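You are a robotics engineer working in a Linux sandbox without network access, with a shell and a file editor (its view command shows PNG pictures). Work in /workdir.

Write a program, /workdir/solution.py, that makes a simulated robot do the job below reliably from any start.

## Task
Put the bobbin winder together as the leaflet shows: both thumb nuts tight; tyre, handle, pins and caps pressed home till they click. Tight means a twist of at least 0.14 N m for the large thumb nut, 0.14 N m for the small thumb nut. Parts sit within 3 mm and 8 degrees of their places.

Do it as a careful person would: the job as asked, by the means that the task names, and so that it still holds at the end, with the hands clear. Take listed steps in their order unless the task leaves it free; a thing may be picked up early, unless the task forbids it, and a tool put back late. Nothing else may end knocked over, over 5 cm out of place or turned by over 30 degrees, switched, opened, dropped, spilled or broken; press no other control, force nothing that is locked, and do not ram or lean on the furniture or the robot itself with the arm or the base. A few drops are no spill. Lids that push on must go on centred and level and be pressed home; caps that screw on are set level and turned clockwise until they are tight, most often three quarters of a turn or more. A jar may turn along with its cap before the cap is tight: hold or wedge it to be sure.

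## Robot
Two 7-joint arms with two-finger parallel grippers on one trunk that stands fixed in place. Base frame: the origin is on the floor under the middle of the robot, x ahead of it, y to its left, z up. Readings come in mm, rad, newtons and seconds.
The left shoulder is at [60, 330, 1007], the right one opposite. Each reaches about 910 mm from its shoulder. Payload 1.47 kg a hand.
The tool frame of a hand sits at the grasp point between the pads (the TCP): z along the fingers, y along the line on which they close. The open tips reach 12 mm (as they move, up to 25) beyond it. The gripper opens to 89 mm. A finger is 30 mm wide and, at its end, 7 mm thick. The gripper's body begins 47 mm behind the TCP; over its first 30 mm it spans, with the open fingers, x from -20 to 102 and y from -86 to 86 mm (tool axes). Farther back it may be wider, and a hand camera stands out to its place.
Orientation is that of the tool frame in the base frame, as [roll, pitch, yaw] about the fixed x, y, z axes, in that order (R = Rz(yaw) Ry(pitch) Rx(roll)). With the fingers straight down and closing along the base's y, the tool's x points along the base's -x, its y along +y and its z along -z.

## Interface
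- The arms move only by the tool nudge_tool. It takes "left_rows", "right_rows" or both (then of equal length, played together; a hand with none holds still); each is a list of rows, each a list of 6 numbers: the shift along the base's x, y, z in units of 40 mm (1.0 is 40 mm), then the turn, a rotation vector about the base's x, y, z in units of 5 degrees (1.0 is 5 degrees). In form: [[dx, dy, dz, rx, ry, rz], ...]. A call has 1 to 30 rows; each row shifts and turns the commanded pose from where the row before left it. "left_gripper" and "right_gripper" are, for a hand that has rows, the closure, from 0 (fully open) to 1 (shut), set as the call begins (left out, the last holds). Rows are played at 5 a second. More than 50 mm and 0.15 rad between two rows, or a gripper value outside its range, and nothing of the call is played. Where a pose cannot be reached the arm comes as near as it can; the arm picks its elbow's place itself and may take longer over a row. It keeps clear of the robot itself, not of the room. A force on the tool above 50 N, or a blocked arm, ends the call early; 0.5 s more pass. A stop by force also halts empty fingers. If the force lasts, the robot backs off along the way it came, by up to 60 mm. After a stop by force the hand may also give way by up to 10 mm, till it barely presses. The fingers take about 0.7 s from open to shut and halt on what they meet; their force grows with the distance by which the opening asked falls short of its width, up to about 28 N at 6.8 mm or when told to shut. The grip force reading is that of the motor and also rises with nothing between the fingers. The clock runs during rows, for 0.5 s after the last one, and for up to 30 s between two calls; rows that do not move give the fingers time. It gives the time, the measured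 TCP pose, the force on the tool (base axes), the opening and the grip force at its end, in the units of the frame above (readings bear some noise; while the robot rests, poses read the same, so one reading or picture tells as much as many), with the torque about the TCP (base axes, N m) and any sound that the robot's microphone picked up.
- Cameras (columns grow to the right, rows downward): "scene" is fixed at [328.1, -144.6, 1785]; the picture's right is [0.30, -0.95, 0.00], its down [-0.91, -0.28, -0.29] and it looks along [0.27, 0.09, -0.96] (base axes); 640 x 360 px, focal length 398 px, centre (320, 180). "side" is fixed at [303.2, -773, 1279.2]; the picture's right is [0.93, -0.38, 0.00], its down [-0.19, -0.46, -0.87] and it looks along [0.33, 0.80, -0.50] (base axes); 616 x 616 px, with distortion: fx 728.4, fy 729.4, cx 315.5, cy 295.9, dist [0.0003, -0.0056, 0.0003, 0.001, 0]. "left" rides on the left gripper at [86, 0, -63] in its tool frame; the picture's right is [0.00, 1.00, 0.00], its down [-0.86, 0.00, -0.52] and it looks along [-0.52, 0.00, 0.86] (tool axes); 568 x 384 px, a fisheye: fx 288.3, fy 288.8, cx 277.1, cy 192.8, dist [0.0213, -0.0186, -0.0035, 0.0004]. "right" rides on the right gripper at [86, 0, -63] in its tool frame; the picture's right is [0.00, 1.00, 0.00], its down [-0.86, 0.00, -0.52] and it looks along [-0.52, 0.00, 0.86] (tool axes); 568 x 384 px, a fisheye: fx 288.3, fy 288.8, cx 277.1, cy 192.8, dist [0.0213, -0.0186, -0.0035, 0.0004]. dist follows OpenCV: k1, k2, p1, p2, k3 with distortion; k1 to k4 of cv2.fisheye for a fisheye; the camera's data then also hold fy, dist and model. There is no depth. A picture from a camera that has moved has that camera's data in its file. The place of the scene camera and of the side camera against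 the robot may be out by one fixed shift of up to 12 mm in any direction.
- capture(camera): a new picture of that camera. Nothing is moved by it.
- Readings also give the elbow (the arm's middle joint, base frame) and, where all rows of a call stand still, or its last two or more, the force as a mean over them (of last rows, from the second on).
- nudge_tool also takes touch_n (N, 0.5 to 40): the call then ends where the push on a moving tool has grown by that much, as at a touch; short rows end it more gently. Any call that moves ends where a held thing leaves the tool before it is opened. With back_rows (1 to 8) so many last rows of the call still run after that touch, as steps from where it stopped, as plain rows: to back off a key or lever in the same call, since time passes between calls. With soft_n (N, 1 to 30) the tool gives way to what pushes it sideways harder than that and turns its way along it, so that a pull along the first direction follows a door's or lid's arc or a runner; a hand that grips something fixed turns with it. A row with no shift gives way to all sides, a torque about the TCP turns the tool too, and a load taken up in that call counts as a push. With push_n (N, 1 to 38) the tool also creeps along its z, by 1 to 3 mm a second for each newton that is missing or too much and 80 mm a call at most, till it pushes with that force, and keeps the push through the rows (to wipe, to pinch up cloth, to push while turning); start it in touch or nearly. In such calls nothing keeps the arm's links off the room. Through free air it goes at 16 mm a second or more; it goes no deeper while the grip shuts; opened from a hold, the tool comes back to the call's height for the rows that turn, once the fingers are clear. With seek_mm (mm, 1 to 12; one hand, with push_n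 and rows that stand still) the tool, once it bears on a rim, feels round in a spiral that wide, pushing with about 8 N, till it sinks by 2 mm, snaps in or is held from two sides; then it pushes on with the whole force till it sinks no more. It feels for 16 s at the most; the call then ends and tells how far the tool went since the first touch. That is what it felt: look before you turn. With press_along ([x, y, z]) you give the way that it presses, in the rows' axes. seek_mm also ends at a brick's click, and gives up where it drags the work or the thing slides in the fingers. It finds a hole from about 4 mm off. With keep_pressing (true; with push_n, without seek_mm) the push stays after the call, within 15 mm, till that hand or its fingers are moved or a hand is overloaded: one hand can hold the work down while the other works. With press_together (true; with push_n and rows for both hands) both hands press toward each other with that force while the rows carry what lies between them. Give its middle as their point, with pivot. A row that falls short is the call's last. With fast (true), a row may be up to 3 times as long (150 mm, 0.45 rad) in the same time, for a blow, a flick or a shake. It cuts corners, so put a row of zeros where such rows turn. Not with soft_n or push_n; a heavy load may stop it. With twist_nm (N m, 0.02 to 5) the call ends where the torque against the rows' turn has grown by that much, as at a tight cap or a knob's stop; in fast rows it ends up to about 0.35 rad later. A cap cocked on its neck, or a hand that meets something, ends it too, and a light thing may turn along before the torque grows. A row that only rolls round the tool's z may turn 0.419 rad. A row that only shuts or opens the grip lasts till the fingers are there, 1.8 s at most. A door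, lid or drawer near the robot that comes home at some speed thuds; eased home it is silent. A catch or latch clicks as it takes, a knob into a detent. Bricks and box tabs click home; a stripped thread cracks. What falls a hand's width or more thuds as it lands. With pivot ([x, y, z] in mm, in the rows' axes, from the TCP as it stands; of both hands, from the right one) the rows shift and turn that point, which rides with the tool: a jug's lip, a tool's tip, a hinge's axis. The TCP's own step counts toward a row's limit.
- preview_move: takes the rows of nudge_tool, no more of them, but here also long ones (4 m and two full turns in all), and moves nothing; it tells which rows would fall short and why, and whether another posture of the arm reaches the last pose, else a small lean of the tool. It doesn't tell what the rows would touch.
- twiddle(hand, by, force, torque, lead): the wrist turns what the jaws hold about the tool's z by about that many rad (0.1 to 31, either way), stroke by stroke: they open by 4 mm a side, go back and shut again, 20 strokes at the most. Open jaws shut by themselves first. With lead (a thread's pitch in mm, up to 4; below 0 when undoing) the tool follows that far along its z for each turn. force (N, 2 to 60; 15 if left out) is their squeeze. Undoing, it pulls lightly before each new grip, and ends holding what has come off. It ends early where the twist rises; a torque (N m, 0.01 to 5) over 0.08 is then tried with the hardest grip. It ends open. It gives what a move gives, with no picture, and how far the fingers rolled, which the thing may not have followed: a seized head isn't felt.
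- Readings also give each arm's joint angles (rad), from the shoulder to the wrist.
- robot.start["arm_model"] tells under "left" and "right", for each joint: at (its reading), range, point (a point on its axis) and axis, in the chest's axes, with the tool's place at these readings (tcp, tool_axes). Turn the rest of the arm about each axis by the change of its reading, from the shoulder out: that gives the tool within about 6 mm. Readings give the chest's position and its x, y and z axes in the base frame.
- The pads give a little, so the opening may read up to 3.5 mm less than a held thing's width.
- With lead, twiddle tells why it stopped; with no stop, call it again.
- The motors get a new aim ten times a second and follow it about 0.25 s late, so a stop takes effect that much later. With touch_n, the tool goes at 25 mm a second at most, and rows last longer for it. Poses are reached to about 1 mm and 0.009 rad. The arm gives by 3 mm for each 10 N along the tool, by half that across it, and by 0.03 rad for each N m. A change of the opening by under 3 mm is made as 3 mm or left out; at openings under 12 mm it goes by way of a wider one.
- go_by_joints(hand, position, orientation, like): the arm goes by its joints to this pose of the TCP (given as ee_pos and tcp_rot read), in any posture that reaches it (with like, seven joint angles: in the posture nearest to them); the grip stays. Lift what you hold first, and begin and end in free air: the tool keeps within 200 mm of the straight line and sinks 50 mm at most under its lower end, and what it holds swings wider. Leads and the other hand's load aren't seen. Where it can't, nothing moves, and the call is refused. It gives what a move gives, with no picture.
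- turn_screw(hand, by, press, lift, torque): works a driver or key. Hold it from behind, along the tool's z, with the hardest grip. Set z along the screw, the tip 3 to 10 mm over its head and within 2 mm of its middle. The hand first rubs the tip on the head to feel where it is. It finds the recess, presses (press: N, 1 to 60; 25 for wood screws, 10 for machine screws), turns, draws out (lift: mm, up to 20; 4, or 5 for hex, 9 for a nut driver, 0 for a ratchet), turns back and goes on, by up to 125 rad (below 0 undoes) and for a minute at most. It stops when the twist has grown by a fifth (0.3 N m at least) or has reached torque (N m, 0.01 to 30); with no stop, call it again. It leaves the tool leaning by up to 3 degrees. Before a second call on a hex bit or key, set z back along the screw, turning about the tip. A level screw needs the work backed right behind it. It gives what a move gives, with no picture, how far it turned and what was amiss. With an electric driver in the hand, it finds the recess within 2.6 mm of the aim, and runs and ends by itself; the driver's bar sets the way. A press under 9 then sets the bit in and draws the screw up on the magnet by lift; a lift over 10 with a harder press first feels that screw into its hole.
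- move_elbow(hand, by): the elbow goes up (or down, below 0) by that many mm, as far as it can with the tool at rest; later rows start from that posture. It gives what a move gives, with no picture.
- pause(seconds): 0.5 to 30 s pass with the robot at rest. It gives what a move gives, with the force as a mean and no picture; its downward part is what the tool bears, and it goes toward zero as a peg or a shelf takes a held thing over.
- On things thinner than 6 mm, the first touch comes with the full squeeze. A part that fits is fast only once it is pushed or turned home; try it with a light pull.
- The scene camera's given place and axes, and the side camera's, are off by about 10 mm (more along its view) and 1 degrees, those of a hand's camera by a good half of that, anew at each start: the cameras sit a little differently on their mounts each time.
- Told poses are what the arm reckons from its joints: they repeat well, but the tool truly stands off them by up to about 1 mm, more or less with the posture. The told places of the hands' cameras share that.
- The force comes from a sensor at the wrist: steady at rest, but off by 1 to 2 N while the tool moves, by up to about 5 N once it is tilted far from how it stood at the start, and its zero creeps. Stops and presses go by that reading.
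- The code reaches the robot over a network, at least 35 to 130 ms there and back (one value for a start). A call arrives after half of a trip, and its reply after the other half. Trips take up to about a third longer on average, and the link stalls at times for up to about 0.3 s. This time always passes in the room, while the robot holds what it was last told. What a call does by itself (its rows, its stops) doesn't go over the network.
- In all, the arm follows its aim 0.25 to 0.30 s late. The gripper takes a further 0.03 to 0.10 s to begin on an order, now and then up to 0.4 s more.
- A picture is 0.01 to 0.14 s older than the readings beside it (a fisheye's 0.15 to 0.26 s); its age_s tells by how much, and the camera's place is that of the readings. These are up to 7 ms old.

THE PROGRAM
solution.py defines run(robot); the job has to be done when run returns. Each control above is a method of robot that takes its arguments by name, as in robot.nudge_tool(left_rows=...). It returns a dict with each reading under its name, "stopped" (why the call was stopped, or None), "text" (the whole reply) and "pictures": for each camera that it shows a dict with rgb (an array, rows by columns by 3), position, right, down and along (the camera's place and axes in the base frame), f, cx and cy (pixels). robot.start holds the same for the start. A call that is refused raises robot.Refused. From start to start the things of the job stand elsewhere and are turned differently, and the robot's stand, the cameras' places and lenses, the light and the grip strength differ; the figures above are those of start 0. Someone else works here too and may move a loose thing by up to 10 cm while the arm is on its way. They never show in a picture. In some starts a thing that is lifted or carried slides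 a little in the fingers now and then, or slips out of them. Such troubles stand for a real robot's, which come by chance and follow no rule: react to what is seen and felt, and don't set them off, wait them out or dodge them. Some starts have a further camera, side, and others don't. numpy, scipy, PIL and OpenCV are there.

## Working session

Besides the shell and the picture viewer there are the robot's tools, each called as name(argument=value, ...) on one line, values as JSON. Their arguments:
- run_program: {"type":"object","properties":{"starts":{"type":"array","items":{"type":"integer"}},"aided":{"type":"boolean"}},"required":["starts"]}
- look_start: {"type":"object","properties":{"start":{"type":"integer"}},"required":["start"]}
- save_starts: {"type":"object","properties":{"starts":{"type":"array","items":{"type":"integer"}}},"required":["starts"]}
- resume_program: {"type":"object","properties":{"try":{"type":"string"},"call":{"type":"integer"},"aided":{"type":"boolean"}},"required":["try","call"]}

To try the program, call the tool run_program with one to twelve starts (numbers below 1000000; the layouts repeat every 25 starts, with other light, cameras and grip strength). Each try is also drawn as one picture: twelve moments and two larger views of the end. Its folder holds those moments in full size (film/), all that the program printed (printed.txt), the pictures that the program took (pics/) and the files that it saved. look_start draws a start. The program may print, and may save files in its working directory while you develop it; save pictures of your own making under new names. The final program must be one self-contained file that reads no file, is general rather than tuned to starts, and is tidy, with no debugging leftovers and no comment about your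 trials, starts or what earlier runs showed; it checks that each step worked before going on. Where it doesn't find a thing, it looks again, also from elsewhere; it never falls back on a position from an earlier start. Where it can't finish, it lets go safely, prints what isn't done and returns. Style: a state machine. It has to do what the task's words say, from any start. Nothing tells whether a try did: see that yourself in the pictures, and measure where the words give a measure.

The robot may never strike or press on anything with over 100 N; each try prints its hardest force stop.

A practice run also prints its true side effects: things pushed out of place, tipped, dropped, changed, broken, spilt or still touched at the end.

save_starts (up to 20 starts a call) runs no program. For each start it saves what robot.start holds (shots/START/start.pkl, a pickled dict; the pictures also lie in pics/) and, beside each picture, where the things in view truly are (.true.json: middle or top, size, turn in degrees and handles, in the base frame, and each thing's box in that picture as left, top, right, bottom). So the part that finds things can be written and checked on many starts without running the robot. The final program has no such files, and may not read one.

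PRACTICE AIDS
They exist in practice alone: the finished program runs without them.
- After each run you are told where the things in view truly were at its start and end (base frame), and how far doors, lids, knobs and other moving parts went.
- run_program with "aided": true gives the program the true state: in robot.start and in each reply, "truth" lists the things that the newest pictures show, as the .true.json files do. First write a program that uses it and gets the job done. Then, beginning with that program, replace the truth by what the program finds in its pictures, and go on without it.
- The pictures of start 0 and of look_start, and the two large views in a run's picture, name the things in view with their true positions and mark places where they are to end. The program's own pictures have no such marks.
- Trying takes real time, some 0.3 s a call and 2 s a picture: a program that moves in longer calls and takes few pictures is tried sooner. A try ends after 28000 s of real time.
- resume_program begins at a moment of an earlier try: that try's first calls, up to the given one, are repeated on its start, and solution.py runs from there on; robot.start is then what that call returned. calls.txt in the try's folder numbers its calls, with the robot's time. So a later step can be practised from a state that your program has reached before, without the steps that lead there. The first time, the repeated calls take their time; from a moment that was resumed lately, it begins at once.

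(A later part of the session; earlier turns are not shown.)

```bash
cd /workdir && ls src dev | head -100 && wc -l src/* && cat src/s50_find.py
```

```text
dev:
__pycache__
aid.py
ba0.py
ba1.py
base0.py
build.py
built.py
built_045.py
cam0.py
clicks.py
collect.py
crops.py
dabs.py
data.py
dims.py
dims2.py
draw.py
e1.py
ed.py
ends.py
ex.py
feat.py
harness.py
kin0.py
lab.py
lastp.py
log.py
mont.py
ortho.py
p1.py
p2.py
p3.py
pl.py
press_exp.py
prof.py
room0.pkl
room1.pkl
room10.pkl
room11.pkl
room2.pkl
room3.pkl
room4.pkl
room5.pkl
room6.pkl
room7.pkl
room8.pkl
room9.pkl
sb.py
short.sh
sides.py
src_045
sum.sh
t1.py
t10.py
t11.py
t12.py
t13.py
t14.py
t15.py
t2.py
t20.py
t21.py
t22.py
t3.py
t30.py
t31.py
t32.py
t33.py
t34.py
t35.py
t36.py
t37.py
t4.py
t5.py
t6.py
t7.py
t8.py
t9.py
vs.py
whole.py

src:
__pycache__
head.txt
s10_geom.py
s20_shape.py
s25_parts.py
s30_view.py
s35_base.py
s40_kin.py
s45_room.py
s50_find.py
s60_arm.py
s70_plan.py
s80_job.py
      0 src/__pycache__
      6 src/head.txt
    120 src/s10_geom.py
    137 src/s20_shape.py
    136 src/s25_parts.py
    248 src/s30_view.py
    172 src/s35_base.py
    104 src/s40_kin.py
    181 src/s45_room.py
    351 src/s50_find.py
    247 src/s60_arm.py
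    407 src/s70_plan.py
    644 src/s80_job.py
   2753 totalwc: src/__pycache__: Is a directory
```

```bash
cd /workdir && cat src/s60_arm.py
```

```text
from s50_find import *
# ----------------------------------------------------------------------------
# One arm
# ----------------------------------------------------------------------------

CAMERA = np.array([86.0, 0.0, -63.0])
SIGHT = np.array([-0.517, 0.0, 0.856])
LINK_FLOOR = 85.0
CLEARANCE = 30.0
STILL = np.zeros(6)
LIFTS = ((0, 0), (25, 25), (25, 0), (0, 25), (50, 50), (50, 0), (0, 50), (80, 80), (120, 120))   # at each end of a way


class Setback(Exception):
    """A move did not work out as planned."""


class Arm:
    """An arm with its latest readings, its camera, and the part that it holds (in the tool's frame)."""

    def __init__(self, robot, side):
        self.robot, self.side = robot, side
        self.sign = 1 if side == 'left' else -1
        self.joints = Kinematics(robot.start['arm_model'][side], np.array(robot.start['chest position']))
        self.home = Pose(self.joints.shoulder + [340, self.sign * 150, 15], hand_frame(self.sign * 20, 0))
        self.mount = np.zeros(6)
        self.cast = np.zeros(2, np.float32)
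        self.offset = np.zeros(3)   # from this arm's own reckoning to the room's
        self.held = self.lost = None
        self.gripping = self.clicked = self.calibrated = False
        self.read(robot.start)

    def read(self, reply):
        def value(name):
            return np.array(reply[f'{self.side}_{name}'], float)

        self.pose = Pose(value('ee_pos') + self.offset, Rotation.from_euler('xyz', value('tcp_rot')).as_matrix())
        self.angles, self.force, self.torque = value('joint angles'), value('wrist_force'), value('torque')
        self.width = float(value('gripper_width'))
        self.stopped = reply.get('stopped')
        self.clicked |= bool(re.search('heard:.*(snap|click)', reply.get('text', '')))

    def call(self, control, **arguments):
        self.read(getattr(self.robot, control)(**arguments))
        if self.held is not None and (self.width < 3 or 'left the tool' in str(self.stopped)):
            self.lost, self.held = self.load(), None
            raise Setback(f'the {self.lost.kind.name} slipped out of the fingers')

    def play(self, rows, width=None, **options):
        """Plays rows of shifts (mm) and turns (degrees)."""
        options[f'{self.side}_rows'] = (np.array(rows) / [40, 40, 40, 5, 5, 5]).tolist()
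        if width is not None:
            options[f'{self.side}_gripper'] = float(np.clip(1 - width / OPEN, 0, 1))
        self.call('nudge_tool', **options)

    def shift(self, by, rotvec=(0, 0, 0), pace=25.0, **options):
        count = int(np.clip(np.ceil(max(norm(by) / pace, norm(rotvec) / 8)), 1, 30))
        self.play([np.r_[by, rotvec] / count] * count, **options)

    def glide(self, pose, **options):
        """Goes to the pose in a straight line."""
        self.shift(pose.p - self.pose.p, rotvec_of(pose.rot @ self.pose.rot.T), **options)

    def orbit(self, pose, hub):
        """Goes to the pose so that the point which ends at the hub goes straight."""
        pivot = self.pose.rot @ pose.into(hub)
        self.shift(hub - self.pose.p - pivot, rotvec_of(pose.rot @ self.pose.rot.T), pivot=pivot.tolist())

    def descend(self, pose, touch, slow=6.0):
        """Comes down to the pose, the last few millimetres slowly, and stops at a touch."""
        if self.pose.p[2] > pose.p[2] + slow + 1:
            self.glide(pose.shifted(UP * slow), pace=5, touch_n=touch + 2)
            if self.stopped:
                return
        self.glide(pose, pace=1.0, touch_n=touch)

    def bear_down(self, zero, most, floor, anchor=None):
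        """Pushes down till a click, this force or this height, and eases off again.

        The outstretched arm yields by about a millimetre for each newton, and outward by a third of that. The tool
        gives way to side forces, so that the push stays straight, or else keeps near the anchor.
        """
        rot, way = self.pose.rot, np.zeros(6)
        inward = -level(self.joints.azimuth(self.pose.p))
        for count in range(30):
            force = self.force - zero
            if self.clicked or force[2] > most or self.pose.p[2] < floor:
                break
            down = 0 if norm(force[:2]) > 2.5 and count % 3 else min(most + 1 - force[2], 4 if force[2] > 1.5 else 2.5)
            move = 0.3 * force * [1, 1, 0] + down * (0.3 * inward * (force[2] > 1.5) - UP)
            if anchor is not None and force[2] > 3:
                move += np.clip(0.8 * (anchor - self.pose.p), -2, 2) * [1, 1, 0]
            step = np.r_[move, 0.7 * rotvec_of(rot @ self.pose.rot.T)]
            self.shift(step[:3], step[3:], pace=2.5)
            if self.stopped:
                return
            way += step
        share = np.clip((self.force[2] - zero[2]) / max(-way[2], 1), 0, 1)
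        if share * way[2] < -1.5:
            self.shift(-share * way[:3], -share * way[3:], pace=6)

    def rise(self, height, pace=12.0):
        """Goes straight up by this much."""
        self.glide_free(self.pose.shifted(UP * height), pace=pace)

    def glide_free(self, pose, **options):
        """Glides through what should be free air."""
        for _ in range(2):
            self.glide(pose, **options)
            if self.is_at(pose, 5) or self.stopped and 'left the tool' not in self.stopped:
                break
        if not self.is_at(pose, 6):
            raise Setback(f'the {self.side} arm fell short: {self.stopped}')

    def follow(self, way):
        """Goes through these poses, a row for each, as far as the arm gets."""
        rows = [np.r_[b.p - a.p, rotvec_of(b.rot @ a.rot.T)] for a, b in zip(way, way[1:])]
        for first in range(0, len(rows), 30):
            if self.is_at(way[first], 10):
                self.play(rows[first:first + 30])

    def swing(self, pose, angles):
        """Goes to the pose by the joints; if the robot declines, by rows along the same way."""
        try:
            self.call('go_by_joints', hand=self.side, position=(pose.p - self.offset).tolist(), like=angles.tolist(),
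                      orientation=Rotation.from_matrix(pose.rot).as_euler('xyz').tolist())
        except self.robot.Refused:
            self.follow(self.joints.way(self.pose, self.angles, angles, 61))
        if self.stopped or not self.is_at(pose, 15):
            raise Setback(f'the {self.side} arm was stopped on its way: {self.stopped}')

    def open_to(self, width):
        self.held, self.gripping = None, False
        if abs(self.width - width) > 1.5:
            self.play([STILL], width)

    def grip(self, width, name):
        """Shuts the jaws on something that should be this wide."""
        self.gripping = True
        self.play([STILL], 0)
        if not width - 5 < self.width < width + 2.5:
            raise Setback(f'the fingers did not get hold of the {name}')

    def rest(self):
        self.call('pause', seconds=0.5)

    def look(self):
        self.rest()
        picture = self.robot.capture(camera=self.side)['pictures'][self.side]
        picture = {**picture, 'position': picture['position'] + self.offset}
        return View(picture, self.pose, self.width, self.cast).correct(self.mount)

    def is_at(self, pose, within=3.0):
        return norm(pose.p - self.pose.p) < within and norm(rotvec_of(pose.rot @ self.pose.rot.T)) < within

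    def load(self):
        """The held part, in the room's frame."""
        return self.held.moved(self.pose)

    def cloud(self, width=None):
        """Points of the hand and of what it holds, in the tool's frame; also those at this other opening."""
        carried = [] if self.held is None else [self.held.points()[::15]]
        return np.concatenate([*hand_points(self.width), *carried, *([] if width is None else hand_points(width))])

    def posture(self, pose, room):
        return self.joints.posture(pose, room.table + LINK_FLOOR)

    def travel(self, pose, room, width=None):
        """Goes to a pose in free air: straight up if need be, across by the joints, and straight down.

        The jaws are set to the width once they are clear of everything.
        """
        relief, cloud, origin = room.overview(), self.cloud(width), self.pose

        def gap(place):
            return relief.gap(place.out(cloud), 12)

        for rise, fall in LIFTS:
            start = origin.shifted(UP * (rise + max(CLEARANCE - gap(origin), 0)))
            end = pose.shifted(UP * (fall + max(CLEARANCE - gap(pose), 0)))
            if self._legs(start, self.angles, end, room, gap):
                self.climb(start, room)
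                legs = gap(self.pose) > 5 and self._legs(self.pose, self.angles, end, room, gap)
                if legs:
                    break
        else:
            raise Setback(f'the {self.side} arm finds no free way')
        if width is not None:
            self.open_to(width)
        for stop, angles in legs:
            if not self.is_at(stop, 2) or np.abs(angles - self.angles).max() > 0.25:
                self.swing(stop, angles)
        if not self.is_at(pose, 1.5):
            self.glide_free(pose)

    def carry(self, pose, room):
        """Travels with a part: low, straight and at an easy pace, so that it would not fall far or off the table."""
        goal = self.posture(pose, room)[0]
        if goal is not None:
            ends = self.load().centre, pose.out(self.held.centre)
            way = self.joints.way(self.pose, self.angles, goal, 21)
            turning = 20 * max(norm(rotvec_of(b.rot @ a.rot.T)) for a, b in zip(way, way[1:]))
            count = 3 + int(max(norm(ends[1] - ends[0]) / 18, turning / 7.5))
            way = [Pose(centre - place.rot @ self.held.centre, place.rot) for centre, place
                   in zip(np.linspace(*ends, count), self.joints.way(self.pose, self.angles, goal, count))]
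            relief, cloud = room.overview(), self.cloud()
            needs = np.array([max(CLEARANCE - relief.gap(place.out(cloud), 12), 0) for place in way])
            ramps = 20 * np.maximum(np.abs(np.arange(count) - np.arange(count)[:, None]) - 1, 0)
            way = [place.shifted(UP * lift) for place, lift in zip(way, (needs - ramps).max(1))]
            self.climb(way[0], room)
            self.follow(way)
            log('   carried', count, 'lift %.0f' % needs.max(), 'off %.1f' % norm(self.pose.p - way[-1].p), 'dq', self.angles - goal, self.stopped)  #DEV
        self.travel(pose, room)

    def climb(self, pose, room):
        """Goes up to the pose; by the joints if the straight way ends at a joint's stop."""
        if not self.is_at(pose):
            self.glide(pose)
        angles = self.posture(pose, room)[0]
        if not self.is_at(pose, 8) and angles is not None and np.abs(angles - self.angles).max() < 0.8:
            self.swing(pose, angles)

    def _legs(self, start, angles, end, room, gap, splits=2):
        """Stops on a way by the joints that sags little and stays free, or None."""
        goal = self.posture(end, room)[0]
        if goal is None:
            return None
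        way = self.joints.way(start, angles, goal, 25)
        sag = min(start.p[2], end.p[2]) - min(place.p[2] for place in way)
        stray = np.linalg.norm([place.p for place in way] - np.linspace(start.p, end.p, len(way)), axis=1).max()
        if sag < 35 and stray < 150 and min(map(gap, way)) > min(20, gap(start) - 1):
            return [(end, goal)]
        halfway = (start.p + end.p + 2 * way[12].p) / 4
        middle = Pose(np.r_[halfway[:2], max(start.p[2], end.p[2]) + 10], way[12].rot)
        for inward in (0, 50) if splits else ():
            stop = middle.shifted(-inward * level(self.joints.azimuth(middle.p)))
            stop = stop.shifted(UP * max(CLEARANCE - gap(stop), 0))
            first = self._legs(start, angles, stop, room, gap, splits - 1)
            second = first and self._legs(stop, first[-1][1], end, room, gap, splits - 1)
            if second:
                return first + second
        return None


def aimed(point, rot, distance, sight=SIGHT):
    """The tool's pose that has this point on a line of sight of its camera, by default in the picture's middle."""
    return Pose(point - rot @ (CAMERA + distance * sight), rot)
```

```bash
cd /workdir && cat src/s50_find.py
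```

```text
from s45_room import *
# ----------------------------------------------------------------------------
# Finding things on the table
# ----------------------------------------------------------------------------

LEAST_SCORE, CLEAR_SCORE = 5.0, 18.0


class Mosaic:
    """The table from above, put together from many views."""

    CELL = 2.0

    def __init__(self, views, room):
        x, y, _ = room.base.p
        self.grid = ground_grid((x - 330, x + 260), (y - 720, y + 720), room.table + BOARD_THICK, self.CELL)
        sums, weights = np.zeros(self.grid.shape[:2] + (5,)), np.zeros(self.grid.shape[:2])
        for view in views:
            uv = view.project(self.grid)
            steepness = (view.eye.p[2] - self.grid[..., 2]) / np.linalg.norm(view.eye.p - self.grid, axis=-1)
            shown = (sample(view.usable(), uv) == 255) & (steepness > 0.62)
            nearest = ndimage.distance_transform_edt(~shown, return_distances=False, return_indices=True)
            rgb = sample(cv2.blur(view.rgb, (2, 2)), uv + 0.5)[tuple(nearest)]
            tones = self._tones(rgb)
            oddness = np.linalg.norm(tones - self._tones(cv2.medianBlur(rgb, 23)), axis=2) / 0.2
            soft = cv2.GaussianBlur(tones, (0, 0), 1.0)
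            slope = np.linalg.norm(cv2.morphologyEx(soft, cv2.MORPH_GRADIENT, np.ones((3, 3), np.uint8)), axis=2)
            layers = np.dstack([tones[..., :2] - view.cast, np.minimum(oddness, 1.5), slope, rgb.min(2) > GLARE])
            weight = shown * steepness ** 40
            sums += weight[..., None] * layers
            weights += weight
        sums = (sums / (weights[..., None] + 1e-30)).astype(np.float32)
        self.known, self.hue = weights > 0, sums[..., :2]
        self.oddness, self.slope, self.glare = np.moveaxis(sums[..., 2:], 2, 0)

    @staticmethod
    def _tones(rgb):
        return np.dstack([hue_of(rgb), 0.5 * np.log(rgb.mean(2, dtype=np.float32) + 8)])

    def at(self, image, points):
        return sample(image, ((points[..., :2] - self.grid[0, 0, :2]) / self.CELL)[..., ::-1])

    def covered_by(self, top, half):
        return (np.abs(top.into(self.grid)[..., :2]) < half).all(-1)

    def board(self, side):
        """The top of the board on this side (a mask), or None."""
        wood = cv2.GaussianBlur((Colour.BOARD.likeness(self.hue) * side).astype(np.float32), (0, 0), 1.0)
        rim = np.array([[t, s][::way] for way in (1, -1) for s in (1, -1) for t in np.linspace(-0.9, 0.9, 30)])
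        outward = np.trunc(rim)

        def contrast(x, reach):
            top = Pose(np.r_[x[:2], 0], turn([0, 0, x[2]]))
            rings = np.array([np.c_[rim * BOARD_HALF + step * outward, np.zeros(len(rim))] for step in (-reach, reach)])
            inside, outside = self.at(wood, top.out(rings)).mean(1)
            return inside - outside

        mass = cv2.blur(wood, (int(2 * BOARD_HALF.min() / self.CELL),) * 2, borderType=cv2.BORDER_CONSTANT)
        middle = self.grid[np.unravel_index(mass.argmax(), mass.shape)]
        x = np.r_[middle[:2], 0]
        for reach, turning in ((20, 10), (12, 4), (6, 2), (4, 1), (3, 0.4), (3, 0.2)):
            steps = np.array(list(itertools.product(range(-2, 3), repeat=3))) * [2 * turning, 2 * turning, turning]
            scores = np.array([contrast(x + step, reach) for step in steps])
            x = x + steps[scores > scores.max() - 0.004].mean(0)
        return Pose(np.r_[x[:2], middle[2]], turn([0, 0, x[2]])) if contrast(x, 5) > 0.3 else None

    def top(self, room):
        """Where the table's top is bare, or bears only boards and parts."""
        plates = self.covered_by(room.base, BASE_HALF + 8)
        for top, _ in room.boards:
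            plates |= self.covered_by(top, BOARD_HALF + 8)
        around = (cv2.dilate(plates.astype(np.uint8), disc_kernel(20)) > 0) & ~plates & self.known
        bare = np.linalg.norm(self.hue - np.median(self.hue[around], 0), axis=2) < 0.25
        bare &= self.slope < 0.045 + np.median(self.slope[around])
        top = (plates | (bare | (Colour.RED.likeness(self.hue) > 0.6)) & self.known).astype(np.uint8)
        labels = ndimage.label(cv2.morphologyEx(top, cv2.MORPH_OPEN, disc_kernel(3)))[0]
        top = ndimage.binary_fill_holes(np.isin(labels, labels[plates & (labels > 0)])).astype(np.uint8)
        return cv2.morphologyEx(top, cv2.MORPH_CLOSE, disc_kernel(20)) > 0

    def peaks(self, kind, area):
        """Places in the area that stand out in the colours of this kind."""
        likeness = np.max([0.5 * self.glare] + [colour.likeness(self.hue) for colour in kind.colours], 0)
        plain = kind.shape.radius < 20
        score = likeness * (np.maximum(self.oddness - 0.25, 0) if plain else 1.0) * area
        score = cv2.GaussianBlur(score.astype(np.float32), (0, 0), max(0.5 * kind.shape.radius, 4) / self.CELL)
        tops = (score == cv2.dilate(score, disc_kernel(5))) & (score > 0.025)
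        return self.grid[tops][np.argsort(-score[tops])]


def map_room(mosaic, room):
    """Enters the boards, the table's edge and the bulky things; gives the area where parts may lie."""
    aside = room.base.into(mosaic.grid)[..., 1]
    boards = zip((mosaic.board(aside > 0), mosaic.board(aside < 0)), BOARD_PEGS)
    room.boards = [(top, pegs) for top, pegs in boards if top is not None]
    top = mosaic.top(room)
    room.front = float(np.median(mosaic.grid[top.argmax(0), 0, 0][top.any(0)]))
    beyond = ~top & mosaic.known & (mosaic.grid[..., 0] > room.front + 40)
    beyond = cv2.morphologyEx(beyond.astype(np.uint8), cv2.MORPH_OPEN, disc_kernel(5)) > 0
    depth = ndimage.distance_transform_edt(~top) * mosaic.CELL
    room.bulky = np.c_[mosaic.grid[beyond][:, :2], room.table + np.minimum(6 + 1.9 * depth[beyond], 320)]
    return (cv2.dilate(top.astype(np.uint8), disc_kernel(6)) > 0) & ~beyond


@cache
def attitudes(kind):
    """Directions of the axis in which a loose part of this kind may be found, by families."""
    shape, families = kind.shape, []
    for tilt in shape.rests:
        if kind.reversible and tilt > 91:
            continue
        if 0 < tilt < 180:
            span = 180 if kind.reversible and tilt > 89 else 360
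            yaws = np.linspace(0, span, int(np.ceil(np.radians(span) * shape.size / 4)), endpoint=False)
            families.append([level(yaw) * sind(tilt) + UP * cosd(tilt) for yaw in yaws])
        else:
            lean = min(28, np.degrees(np.arctan(BOARD_THICK / shape.radius)))
            families.append([UP * cosd(tilt)])
            families.append([level(yaw) * sind(lean) + UP * cosd(tilt - lean) for yaw in range(0, 360, 45)])
    return families


def patches_at(views, room, point, half, count=4):
    """Cut-outs from the nearest views, in which the edges of the base and of the boards do not count."""
    showing = [view for view in views if view.shows(point[None])[0]]
    patches = [Patch(view, point, half) for view in sorted(showing, key=lambda view: norm(view.eye.p - point))[:count]]
    for patch in patches:
        patch.ignore(room.rims())
    return patches


@dataclass(eq=False)
class Sighting:
    body: Body
    match: float
    colour: float
    score: float


def unrest(body, ground):
    """By how many mm the body misses lying at rest on the ground, be it too deep or without support."""
    points = body.points()[::5]
    clearance = points[:, 2] - ground.under(points, 2)
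    offsets = (points - body.centre - body.shape.balance * body.axis)[:, :2]
    sides = offsets @ np.array([level(a)[:2] for a in range(0, 360, 45)]).T > 2.5
    floating = np.where(sides, clearance[:, None], np.inf).min(0).max()
    return max(floating, -(points[:, 2] - ground.under(points, -4)).min(), 0)


def sighting(kind, patches, fit, ground, trust):
    """Weighs a fit by its outline, its colour, and by whether the body would rest there."""
    flip = -1 if kind.reversible and fit.axis[2] < 0 else 1
    body = Body(kind.shape, fit.centre, flip * fit.axis, kind)
    colour = colour_share(kind, patches, fit)
    doubt = np.clip(0.22 * (unrest(body, ground) - 1.0), 0, 0.55)
    if ground.under(body.centre, -7) > ground.floor + BASE_THICK - 1:
        trust *= 0.65   # the lettering on the base passes for many things
    return Sighting(body, fit.match, colour, trust * (fit.evidence + 6) * min(colour / 0.35, 1) * (1 - doubt))


def laid_flat(shape, fit, table):
    """The nearest pose in which the shape lies on the table, or a whole number of boards above it."""
    tilt = min(shape.rests, key=lambda tilt: abs(tilt - angle(fit.axis, UP)))
    axis = level(heading(fit.axis)) * sind(tilt) + UP * cosd(tilt)
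    boards = max(np.round((fit.centre[2] - shape.depth(axis) - table) / BOARD_THICK), 0)
    return Fit(np.r_[fit.centre[:2], table + boards * BOARD_THICK + shape.depth(axis)], axis)


def settle(kind, patches, starts, ground):
    """The best sighting that these rough fits lead to, free or laid flat; nothing could prop up a very slight tilt."""
    shape, found = kind.shape, []
    for start in starts:
        free = refine(shape, patches, start, (2.0, 1.4, 1.0, 0.8))
        level_start = laid_flat(shape, free, ground.floor)
        flat = refine(shape, patches, level_start, (1.4, 1.0, 0.8), (3, 3, 0.25), 0.1)
        if abs(level_start.axis[2]) > 0.99 and angle(free.axis, level_start.axis) < min(150 / shape.radius, 12):
            free = refine(shape, patches, Fit(free.centre, level_start.axis), (1.0, 0.8), lean=0.1)
        found += [sighting(kind, patches, free, ground, 0.9), sighting(kind, patches, flat, ground, 1.0)]
    return max(found, key=lambda seen: seen.score, default=None)


def sight(kind, patches, spot, reach, ground):
    """The best sighting of this kind with its bulk within reach of the spot, or None."""
    shape, steps = kind.shape, np.linspace(-reach, reach, 2 * int(reach / 2) + 1)
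    lifts = np.arange(ground.under(spot, -12), ground.under(spot, 12) + 10, 4)[:8]
    shifts = np.array(list(itertools.product(spot[0] + steps, spot[1] + steps, lifts)))

    def rough(axis):
        centres = shifts + UP * shape.depth(axis) - shape.balance * axis * [1, 1, 0]
        scores = scan(shape, patches, centres, axis)
        return Fit(centres[scores.argmax()], axis, evidence=scores.max() / len(patches))

    def best(axes):
        return sorted(map(rough, axes), key=lambda fit: -fit.evidence)

    starts = []
    for family in attitudes(kind):
        fits = best(family)
        starts += fits[:1] + [fit for fit in fits if angle(fit.axis, fits[0].axis) > 120][:1]
    if shape.height > 30:
        for axis in [start.axis for start in starts if abs(start.axis[2]) < 0.6]:
            starts += best(level(heading(axis) + yaw) * sind(angle(axis, UP) + tip) + UP * cosd(angle(axis, UP) + tip)
                           for yaw in (-3, 0, 3) for tip in (-16, -9, 9, 16))[:1]
    least = max(0.6 * max(start.evidence for start in starts), 2)
    return settle(kind, patches, [start for start in starts if start.evidence > least], ground)


def overlap(first, second):
    """Whether two bodies claim the same room, more than by touching."""
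    if norm(first.centre - second.centre) > first.shape.size + second.shape.size:
        return False
    for a, b in ((first, second), (second, first)):
        offsets = a.points()[::11] - b.centre
        along = offsets @ b.axis
        aside = np.sqrt(np.maximum((offsets ** 2).sum(1) - along ** 2, 0))
        if np.mean(aside < b.shape.girth(along, 1.0)) > 0.25:
            return True
    return False


@dataclass(eq=False)
class Find:
    """Something that lies about, with its best sighting as each kind that it might be."""

    sightings: dict
    kind: Kind = None   # what it is taken for
    close: bool = False  # whether it has been seen from near by
    trust: float = 1.0  # sinks when it cannot be picked up

    @property
    def best(self):
        return max(self.sightings.values(), key=lambda seen: seen.score)

    @property
    def body(self):
        return self.sightings.get(self.kind, self.best).body

    def claim(self, kind):
        """How well it passes for this kind: 1 for a clear sighting that no other kind beats."""
        score = self.sightings[kind].score if kind in self.sightings else 0.0
        return self.trust * score / max(self.best.score, CLEAR_SCORE)


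def gather(sightings, room):
    """Puts sightings of the same thing together, and leaves out those of what is on the base already."""
    finds = []
    for seen in sorted((seen for seen in sightings if seen and seen.score > LEAST_SCORE), key=lambda seen: -seen.score):
        if not any(overlap(body, seen.body) for body in room.mounted()):
            find = next((find for find in finds if overlap(find.best.body, seen.body)), None)
            if find is None:
                finds.append(Find({seen.body.kind: seen}))
            else:
                find.sightings.setdefault(seen.body.kind, seen)
    return finds


def identify(finds, kinds):
    """Shares out the kinds, one for each part that is still loose, in the way that suits the finds best."""
    claims = np.array([[find.claim(kind) for kind in kinds] for find in finds]).reshape(len(finds), len(kinds))
    for find in finds:
        find.kind = None
    for row, col in zip(*linear_sum_assignment(-claims)):
        finds[row].kind = kinds[col] if claims[row, col] > 0 else None


def find_parts(views, mosaic, area, room, kinds):
    """Looks for these kinds at the most striking places first, and farther down the list for those still wanting."""
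    ground = room.relief(room.base.p, np.array([400, 800]), without=room.loose)
    sightings, finds, wanting = [], [], list(dict.fromkeys(kinds))
    for first, last in ((0, 14), (14, 40), (40, 100)):
        for kind in wanting:
            reach = 8 + 0.15 * kind.shape.height
            for spot in mosaic.peaks(kind, area)[first:last]:
                patches = patches_at(views, room, spot, kind.shape.size + abs(kind.shape.balance) + reach + 16)
                if len(patches) > 1:
                    sightings.append(sight(kind, patches, spot, reach, ground))
        finds = gather(sightings, room)
        identify(finds, kinds)
        wanting = [kind for kind in wanting
                   if sum(find.kind is kind and find.claim(kind) > 0.85 for find in finds) < kinds.count(kind)]
    return finds


def find_again(find, views, room, kinds):
    """What close views show where the find was, tried as every kind of a like colour; None if nothing is there."""
    old = find.body
    spot = old.centre + old.shape.balance * old.axis
    ground = room.relief(spot, 150, without=room.loose)
    alike = [kind for kind in dict.fromkeys(kinds)
             if kind in find.sightings or set(kind.colours) & set(old.kind.colours)]
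    sightings = []
    for kind in alike:
        patches = patches_at(views, room, spot, kind.shape.size + abs(kind.shape.balance) + 30)
        if len(patches) > 1:
            before = [seen.body for seen in find.sightings.values() if seen.body.kind is kind]
            sightings += [sight(kind, patches, spot, 14, ground), settle(kind, patches, before, ground)]
    others = [body for body in room.loose if body is not old]
    fresh = [new for new in gather(sightings, room) if not any(overlap(new.best.body, body) for body in others)]
    return min(fresh, default=None,
               key=lambda new: norm(new.best.body.centre - old.centre) / 4 - new.claim(old.kind) * 10)


def find_crank(wheel, views, with_handle, offsets):
    """The wheel's crank as it is best seen, at one of these angles from where it was thought to be, and the match."""
    patches = [Patch(view, wheel.centre, 65) for view in views]
    start = across(wheel.axis)[0] if wheel.crank is None else wheel.crank
    shape = HANDLE.shape if with_handle else CRANK_PIN
    fits = []
    for offset in offsets:
        crank = turn(wheel.axis * offset) @ start
        foot = replace(wheel, crank=crank).crank_pin().foot
        fits.append((crank, judge(shape, patches, foot + wheel.axis * shape.height / 2, wheel.axis).match))
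    return max(fits, key=lambda fit: fit[1])


def find_on_post(step, seat, views):
    """The best sighting of the step's part anywhere between its seat and the top of its post."""
    way = step.entry - step.seat
    patches = [Patch(view, seat.centre + UP * way / 2, seat.shape.size + way / 2 + 8) for view in views]
    fits = [refine(seat.shape, patches, Fit(seat.centre + UP * lift, UP), (1.8, 1.2, 1.0, 0.8), (0.7, 0.7, 1.5), 1.0)
            for lift in np.arange(0, way + 2, 2.5)]
    if step.finish is Finish.CLICK:
        axes = [level(yaw) * sind(tilt) + UP * cosd(tilt) for tilt in (3.5, 7, 10.5) for yaw in range(0, 360, 30)]
        fits += [refine(seat.shape, patches, Fit(seat.foot + UP * 4 + axis * seat.shape.height / 2, axis),
                        (1.8, 1.2, 1.0, 0.8), (1.0, 1.0, 1.5), 2.0) for axis in axes]
    found = [Sighting(replace(seat, centre=fit.centre, axis=fit.axis), fit.match, colour_share(seat.kind, patches, fit),
                      fit.evidence + 6) for fit in fits]
    log('   on post', [(round(s.body.centre[2] - seat.centre[2], 1), round(angle(s.body.axis, UP)), round(s.match, 2), round(s.colour, 2)) for s in found[:1] + sorted(found, key=lambda s: -s.score)[:1]])  #DEV
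    return max(found, key=lambda seen: seen.score * min(seen.colour / 0.35, 1) * (1.3 if seen is found[0] else 1))


def find_pin_tip(pin, bare, views):
    """How far aside the tip of the spool pin is, which has play in its socket; this much of it has to be bare."""
    stem, height = rod(2.5, bare, 0.8), pin.shape.height
    patches = [Patch(view, pin.foot + UP * (height - bare / 2), bare / 2 + 14) for view in views]
    axes = [UP] + [unit(UP + 0.035 * level(yaw)) for yaw in range(0, 360, 60)]
    fit = max((refine(stem, patches, Fit(pin.foot + axis * (height - bare / 2), axis), spread=(1, 1, 0.5), lean=2)
               for axis in axes), key=lambda fit: fit.evidence)
    log('   tip', fit.centre + fit.axis * bare / 2 - pin.foot - UP * height, '%.2f' % fit.match)  #DEV
    return (fit.centre + fit.axis * bare / 2 - pin.foot) * [1, 1, 0] * (fit.match > 0.25)


def find_felt(felt, spool, views):
    """How far aside the felt is under the spool."""
    patches = [Patch(view, felt.centre, felt.shape.size + 16) for view in views]
    for patch in patches:
        patch.hide(spool.points()[::20])
    shifts = [np.zeros(3)] + [9 * level(yaw) for yaw in range(0, 360, 20)]
    fits = [refine(felt.shape, patches, Fit(felt.centre + shift, UP), spread=(2, 2, 0.3), lean=1) for shift in shifts]
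    scores = [(fit.evidence + 6) * min(colour_share(FELT, patches, fit) / 0.5, 1) for fit in fits]
    log('   felt', [(round(norm(fits[i].centre - felt.centre), 1), round(fits[i].match, 2), round(fits[i].evidence), round(colour_share(FELT, patches, fits[i]), 2)) for i in (0, max(range(len(fits)), key=lambda i: scores[i] - 99 * (norm(fits[i].centre - felt.centre) < 5)))])  #DEV
    return (fits[np.argmax(scores)].centre - felt.centre) * [1, 1, 0]
```

```bash
cd /workdir && sed -n 1,330p src/s80_job.py
```

```text
from s70_plan import *
# ----------------------------------------------------------------------------
# The job, as a state machine
# ----------------------------------------------------------------------------

# Views for calibrating: shift from the base's middle toward the arm, lean, roll and distance.
CALIBRATION_VIEWS = ((0, 31, 0, 230), (40, 20, 70, 200), (40, 15, 130, 190), (0, 48, 0, 200),
                     (40, 20, -70, 200), (40, 15, -130, 190), (50, 15, 0, 190))
SEAT_SLACK = 1.5        # the hand is planned to stop this far short of the seat
LEAST_TWIST, AMPLE_TWIST = 0.16, 0.2    # N m
LIGHT_PUSH, HELD_PUSH, PUSH = 7.0, 24.0, 37.0
PRESS_AIMS = (0.0, 1.2, -1.2)           # tried in turn: a push off its middle cocks a cap, and then it does not catch
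CRANK_SLACK = 3.5
MOST_SETBACKS, MOST_SURVEYS, MOST_LOOKS, MOST_MOVES = 14, 6, 30, 20     # for each step
MOST_FLIPS, MOST_TURNS = 4, 10


class State(Enum):
    CALIBRATE = auto()      # find the base, and from it how each camera sits on its hand
    SURVEY = auto()         # map the table and find the loose parts
    INSPECT = auto()        # look closely at the part that is next
    PLAN = auto()           # choose a grip, or a neighbour that has to go first
    PICK = auto()
    SET_DOWN = auto()       # leave the part on the table, to be gripped anew
    FIT = auto()            # bring the part onto its post
    PRESS = auto()
    SCREW = auto()
    VERIFY = auto()
    TURN_WHEEL = auto()     # bring the crank to where the leaflet shows it
    RECOVER = auto()
    LEAVE = auto()
    END = auto()


class Job:
    """Each state is the method of the same name, which returns the next state or raises a Setback."""

    def __init__(self, robot):
        self.arms = [Arm(robot, side) for side in ('left', 'right')]
        self.arm = self.arms[0]     # the one that is away from home
        self.room = None
        self.steps = list(LEAFLET)  # still to do
        self.finds = []
        self.errands = []           # finds to be moved aside first
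        self.target = self.carry = None
        self.proud = 0.0            # how far the part on its post still is above its seat
        self.seated = False         # whether the hand has felt it go home
        self.pin_lean = np.zeros(3)
        self.flaws = []
        self.count = Counter()

    def run(self, state=State.CALIBRATE):
        while state is not State.END:
            HOOKS.get('state', lambda *a: 0)(self, state)  #DEV
            try:
                state = getattr(self, state.name.lower())()
            except Exception as setback:
                HOOKS.get('error', lambda *a: 0)(setback)  #DEV
                print(f'Setback in {state.name}: {setback}')
                self.count['setbacks'] += 1
                beyond = self.count['setbacks'] - MOST_SETBACKS
                state = State.RECOVER if beyond <= 0 else State.LEAVE if beyond <= 3 else State.END
        undone = '; '.join(self.flaws + [f'the {step.kind.name} is not fitted' for step in self.steps])
        print(f'Not done: {undone}.' if undone else 'The bobbin winder is put together.')

    @property
    def step(self):
        return self.steps[0]

    # --- helpers

    def planner(self, body):
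        return Planner(self.arms, self.room, body, self.count['misses'])

    def use(self, arm):
        """Gives the table to this arm."""
        if arm is not self.arm:
            self.arm.travel(self.arm.home, self.room)
        self.arm = arm
        return arm

    def spend(self, what, most):
        """Counts an attempt, and tells whether it is still allowed in this step."""
        self.count[what] += 1
        return self.count[what] <= most

    def sort_finds(self):
        """Decides what each find is, and enters the likely ones in the room."""
        identify(self.finds, [step.kind for step in self.steps if step not in self.room.fitted])
        self.room.loose = [find.body for find in self.finds if find.kind or find.best.score > CLEAR_SCORE]

    def replace_find(self, old, new):
        self.finds = [find for find in self.finds + [new] if find not in (old, None)]
        self.errands = [new if find is old else find for find in self.errands if new or find is not old]
        self.sort_finds()

    def note(self, body):
        """Enters a part whose place is known, and gives its find."""
        find = Find({body.kind: Sighting(body, 1.0, 1.0, CLEAR_SCORE)})
        self.replace_find(None, find)
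        return find

    def track_base(self, view, point):
        """Brings the base to where this view sees it, most exactly at this point; gives the shift there.

        A close view is trusted with small shifts only.
        """
        base = self.room.base
        spot = base.into(point) * [1, 1, 0]
        seen, count = base_in_view(view, base)
        seen, found = levelled(seen, spot), search_base(view, [base.p[2]])
        if (norm((found.p - base.p)[:2]) > 8 if found else count < 18) and self.spend('searches', 2):
            self.find_base_anew()
            raise Setback('the base was not seen where it had been')
        if count >= 45 and norm(seen.out(spot) - base.out(spot)) < 4:
            self.room.slide_base(base.toward(seen, min((count - 30) / 45, 1)))
        log('   base', count, self.room.base.p, round(heading(self.room.base.rot[:, 0]), 2))  #DEV
        return self.room.base.out(spot) - base.out(spot)

    def find_base_anew(self):
        self.arm.travel(self.arm.home, self.room)
        base = self.locate_base(self.arm, [self.room.base.p[2]])
        if norm(base.p[:2] - self.room.base.p[:2]) > 3:
            self.room.slide_base(base)

    def close_views(self, body):
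        """Two close views of the body, by the arm that is at work if it is not much the farther one."""
        planner = self.planner(body)
        for arm in sorted(self.arms, key=lambda arm: norm(arm.joints.shoulder - body.centre) - 60 * (arm is self.arm)):
            poses = planner.viewpoints(arm)
            if poses:
                self.use(arm)
                views = []
                for pose in sorted(poses, key=lambda pose: norm(rotvec_of(pose.rot @ arm.pose.rot.T))):
                    arm.travel(pose, self.room, 0)
                    views.append(arm.look())
                return views
        return []

    def hover(self, stance, aside=0):
        """Brings the hand over a body on the base, and gives the stance's pose as the base is seen from there."""
        arm = self.use(stance.arm)
        arm.travel(stance.pose.shifted(UP * (HOVER + self.proud) + aside), self.room, stance.opening)
        return stance.pose.shifted(self.track_base(arm.look(), stance.body.centre))

    def finishing(self):
        """The state that follows once the part is on its post."""
        return State.SCREW if self.step.finish is Finish.SCREW and not self.seated else State.VERIFY

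    def step_done(self):
        print(f'Fitted: {self.steps.pop(0).kind.name}')
        self.count.clear()
        self.seated, self.proud = False, 0.0
        return State.INSPECT if self.steps else State.LEAVE

    # --- getting to know the place

    def calibrate(self):
        for arm in self.arms:
            if not arm.is_at(arm.home):
                arm.swing(arm.home, arm.joints.posture(arm.home, 0)[0])
            arm.open_to(0)
        for arm in self.arms:
            if not arm.calibrated:
                self.calibrate_camera(self.use(arm))
        return State.SURVEY

    def locate_base(self, arm, heights):
        """Looks for the base from high up, from one place after the other."""
        for ahead, aside in ((620, -200), (620, 50), (470, -200), (470, 50), (560, -400)):
            pose = aimed(arm.joints.shoulder + [ahead, arm.sign * aside, -250], hand_frame(0, 31), 380)
            arm.swing(pose, arm.joints.posture(pose, 0)[0])
            base = search_base(arm.look(), heights)
            if base:
                return base
        raise Setback('the base is not in sight')

    def calibrate_camera(self, arm):
        base = self.locate_base(arm, arm.joints.shoulder[2] - 250 + np.array([0, -30, 30, -60, 60, -90]))
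        room, views = Room(base), []
        for aside, lean, roll, distance in CALIBRATION_VIEWS:
            point = base.p + [0, arm.sign * aside, 0]
            poses = [aimed(point, hand_frame(arm.joints.azimuth(point), lean + more, roll), distance)
                     for more in range(0, 30, 5)]
            poses = [pose.shifted(UP * max(base.p[2] + 100 - pose.p[2], 0)) for pose in poses]
            pose = next((pose for pose in poses if arm.posture(pose, room)[0] is not None), None)
            if pose:
                arm.travel(pose, room)
                views.append(arm.look())
        _, base, trusted = calibrate(views, base)
        if not trusted:
            raise Setback(f'the pictures of the {arm.side} camera do not agree')
        room = Room(faced(base, views))
        arm.mount, base, _ = calibrate(views, room.base, self.feel_height(arm, room))
        arm.cast = colour_cast([view.correct(arm.mount) for view in views], base)
        log('  calibrated', arm.side, arm.mount, base.p, room.base.p)  #DEV
        if self.room is None:
            self.room = Room(base)
        else:
            gap = self.room.base.p - base.p
            arm.offset = gap if norm(gap) < 4 else gap * UP
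            self.room.move_base(base.shifted(arm.offset))
        arm.calibrated = True
        arm.rest()

    def feel_height(self, arm, room):
        """Touches bare places of the base with the finger tips, and gives its height, or None."""
        for spot in ((-38, 15 * arm.sign - 10), (38, -25)):
            point = room.base.out([*spot, 0])
            rot = hand_frame(arm.joints.azimuth(point), 20 if spot[0] > 0 else 15)
            pose = Pose(point - rot @ [-PAD_HALF, 0, tip_reach(0)], rot)
            if arm.posture(pose, room)[0] is not None:
                arm.travel(pose.shifted(UP * HOVER), room)
                arm.descend(pose.shifted(UP * 5), 4, 0)
                if not arm.stopped:
                    arm.shift(-UP * 10, pace=0.5, touch_n=3)
                touched = arm.stopped
                arm.rest()
                height = arm.pose.out(hand_points(arm.width)[0])[:, 2].min()
                arm.rise(HOVER + 10)
                if touched and abs(height - point[2]) < 4:
                    return height
        return None

    def survey(self):
        if not self.spend('surveys', MOST_SURVEYS):
            return State.LEAVE
        room, views = self.room, []
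        if self.finds or room.fitted:
            self.find_base_anew()
        other = self.count['surveys'] % 2 == 0
        for arm in sorted(self.arms, key=lambda arm: arm is not self.arm):
            views += self.sweep_table(self.use(arm), other)
        mosaic = Mosaic(views, room)
        area = map_room(mosaic, room)
        kinds = [step.kind for step in self.steps if step not in room.fitted]
        self.finds = find_parts(views, mosaic, area, room, kinds)
        self.sort_finds()
        HOOKS.get('survey', lambda *a: 0)(self, views)  #DEV
        self.errands = [find for find in self.finds if find.kind and self.will_be_shut_in(find.body)]
        return State.INSPECT

    def sweep_table(self, arm, other):
        """Views from above of the arm's half of the table; `other` takes them from between the usual places."""
        room, relief, views = self.room, self.room.overview(), []
        for row, aside in enumerate(range(0 if other else 60, 600, 140)):
            for ahead in ((-225, -110, 10) if other else (-170, -50, 70))[::-1 if row % 2 else 1]:
                point = np.array([room.base.p[0] + ahead, room.base.p[1] + arm.sign * aside, room.table])
                pose = aimed(point, hand_frame(arm.joints.azimuth(point) / 2, 31), 200 if other else 220)
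                pose = pose.shifted(UP * max(32 - relief.gap(pose.out(arm.cloud(0)), 12), 0))
                if arm.posture(pose, room)[0] is not None:
                    arm.travel(pose, room, 0)
                    views.append(arm.look())
        return views

    def will_be_shut_in(self, body):
        """Whether the parts that go on the base before this one will make it much harder to grip."""
        if norm(body.centre - self.room.base.p) > 280:
            return False
        later = copy.copy(self.room)
        earlier = itertools.takewhile(lambda step: step.kind is not body.kind, LEAFLET)
        later.fitted = {step: self.room.seat_of(step) for step in earlier}
        cost = Planner(self.arms, later, body).grasp_cost()
        return cost > 6 and cost > Planner(self.arms, self.room, body).grasp_cost() + 2.5

    # --- fetching a part

    def inspect(self):
        kind = self.step.kind
        choices = [find for find in self.finds if find.kind is kind]
        needed = sum(step.kind is kind for step in self.steps)
        if self.seated and sum(find.claim(kind) > 0.85 for find in choices) < needed:
            self.room.fitted[self.step] = self.room.seat_of(self.step)
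            self.sort_finds()
            return self.step_done()
        self.seated = False
        best = max(choices, key=lambda find: find.claim(kind), default=None)
        if best is None or best.trust < 0.3 and self.count['surveys'] < MOST_SURVEYS:
            return State.SURVEY
        self.target = self.look_closely(self.errands[-1] if self.errands else self.rival(best) or best)
        if self.target in self.errands or self.target and self.target.kind is kind and not self.rival(self.target):
            return State.PLAN
        return State.INSPECT if self.spend('looks', MOST_LOOKS) else State.LEAVE

    def rival(self, find):
        """If this find is doubtful even from near by: another one that might be the part, and has had no close look."""
        kind = self.step.kind
        rivals = [other for other in self.finds if not other.close and other.kind is None and other.claim(kind) > 0.25]
        doubtful = find.close and find.claim(kind) < 0.75
        return max(rivals, key=lambda other: other.claim(kind)) if doubtful and rivals else None

    def look_closely(self, old):
        """Replaces the find by what close views show there, which may be nothing."""
        views = self.close_views(old.body)
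        new = find_again(old, views, self.room, [step.kind for step in self.steps])
        HOOKS.get('inspect', lambda *a: 0)(self, old, new, views)  #DEV
        if new:
            sightings = {kind: seen for kind, seen in new.sightings.items() if new.claim(kind) > 0.45}
            new = Find(sightings, close=True, trust=old.trust) if sightings else None
        self.replace_find(old, new)
        if new and new.kind is WHEEL:
            new.body.crank = find_crank(new.body, views, False, range(0, 360, 2))[0]
        return new

    def plan(self):
        if not self.spend('moves', MOST_MOVES):
            return State.LEAVE
        body = self.target.body
        planner = self.planner(body)
        hindrance = self.hindrance(planner)
        if hindrance:
            self.errands.append(hindrance)
            return State.INSPECT
        if self.target in self.errands:
            self.errands.remove(self.target)
            self.carry = planner.aside()
            return State.PICK if self.carry else State.INSPECT
        seat = self.room.seat_of(self.step)
        self.carry = planner.first_carry(replace(seat, centre=seat.centre + UP * SEAT_SLACK))
        if not self.carry:
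            raise Setback(f'there is no way to grip the {body.kind.name}')
        return State.PICK

    def hindrance(self, planner):
        """A loose neighbour that lies on the target or keeps the fingers from it, or None."""
        body = planner.body
        near = [find for find in self.finds if find.body in self.room.loose and find.body is not body
                and find not in self.errands and not self.count[find.kind]
                and norm(find.body.centre - body.centre) < body.shape.size + find.body.shape.size + 35]
        own = Relief(body.centre, 150, np.inf)
```

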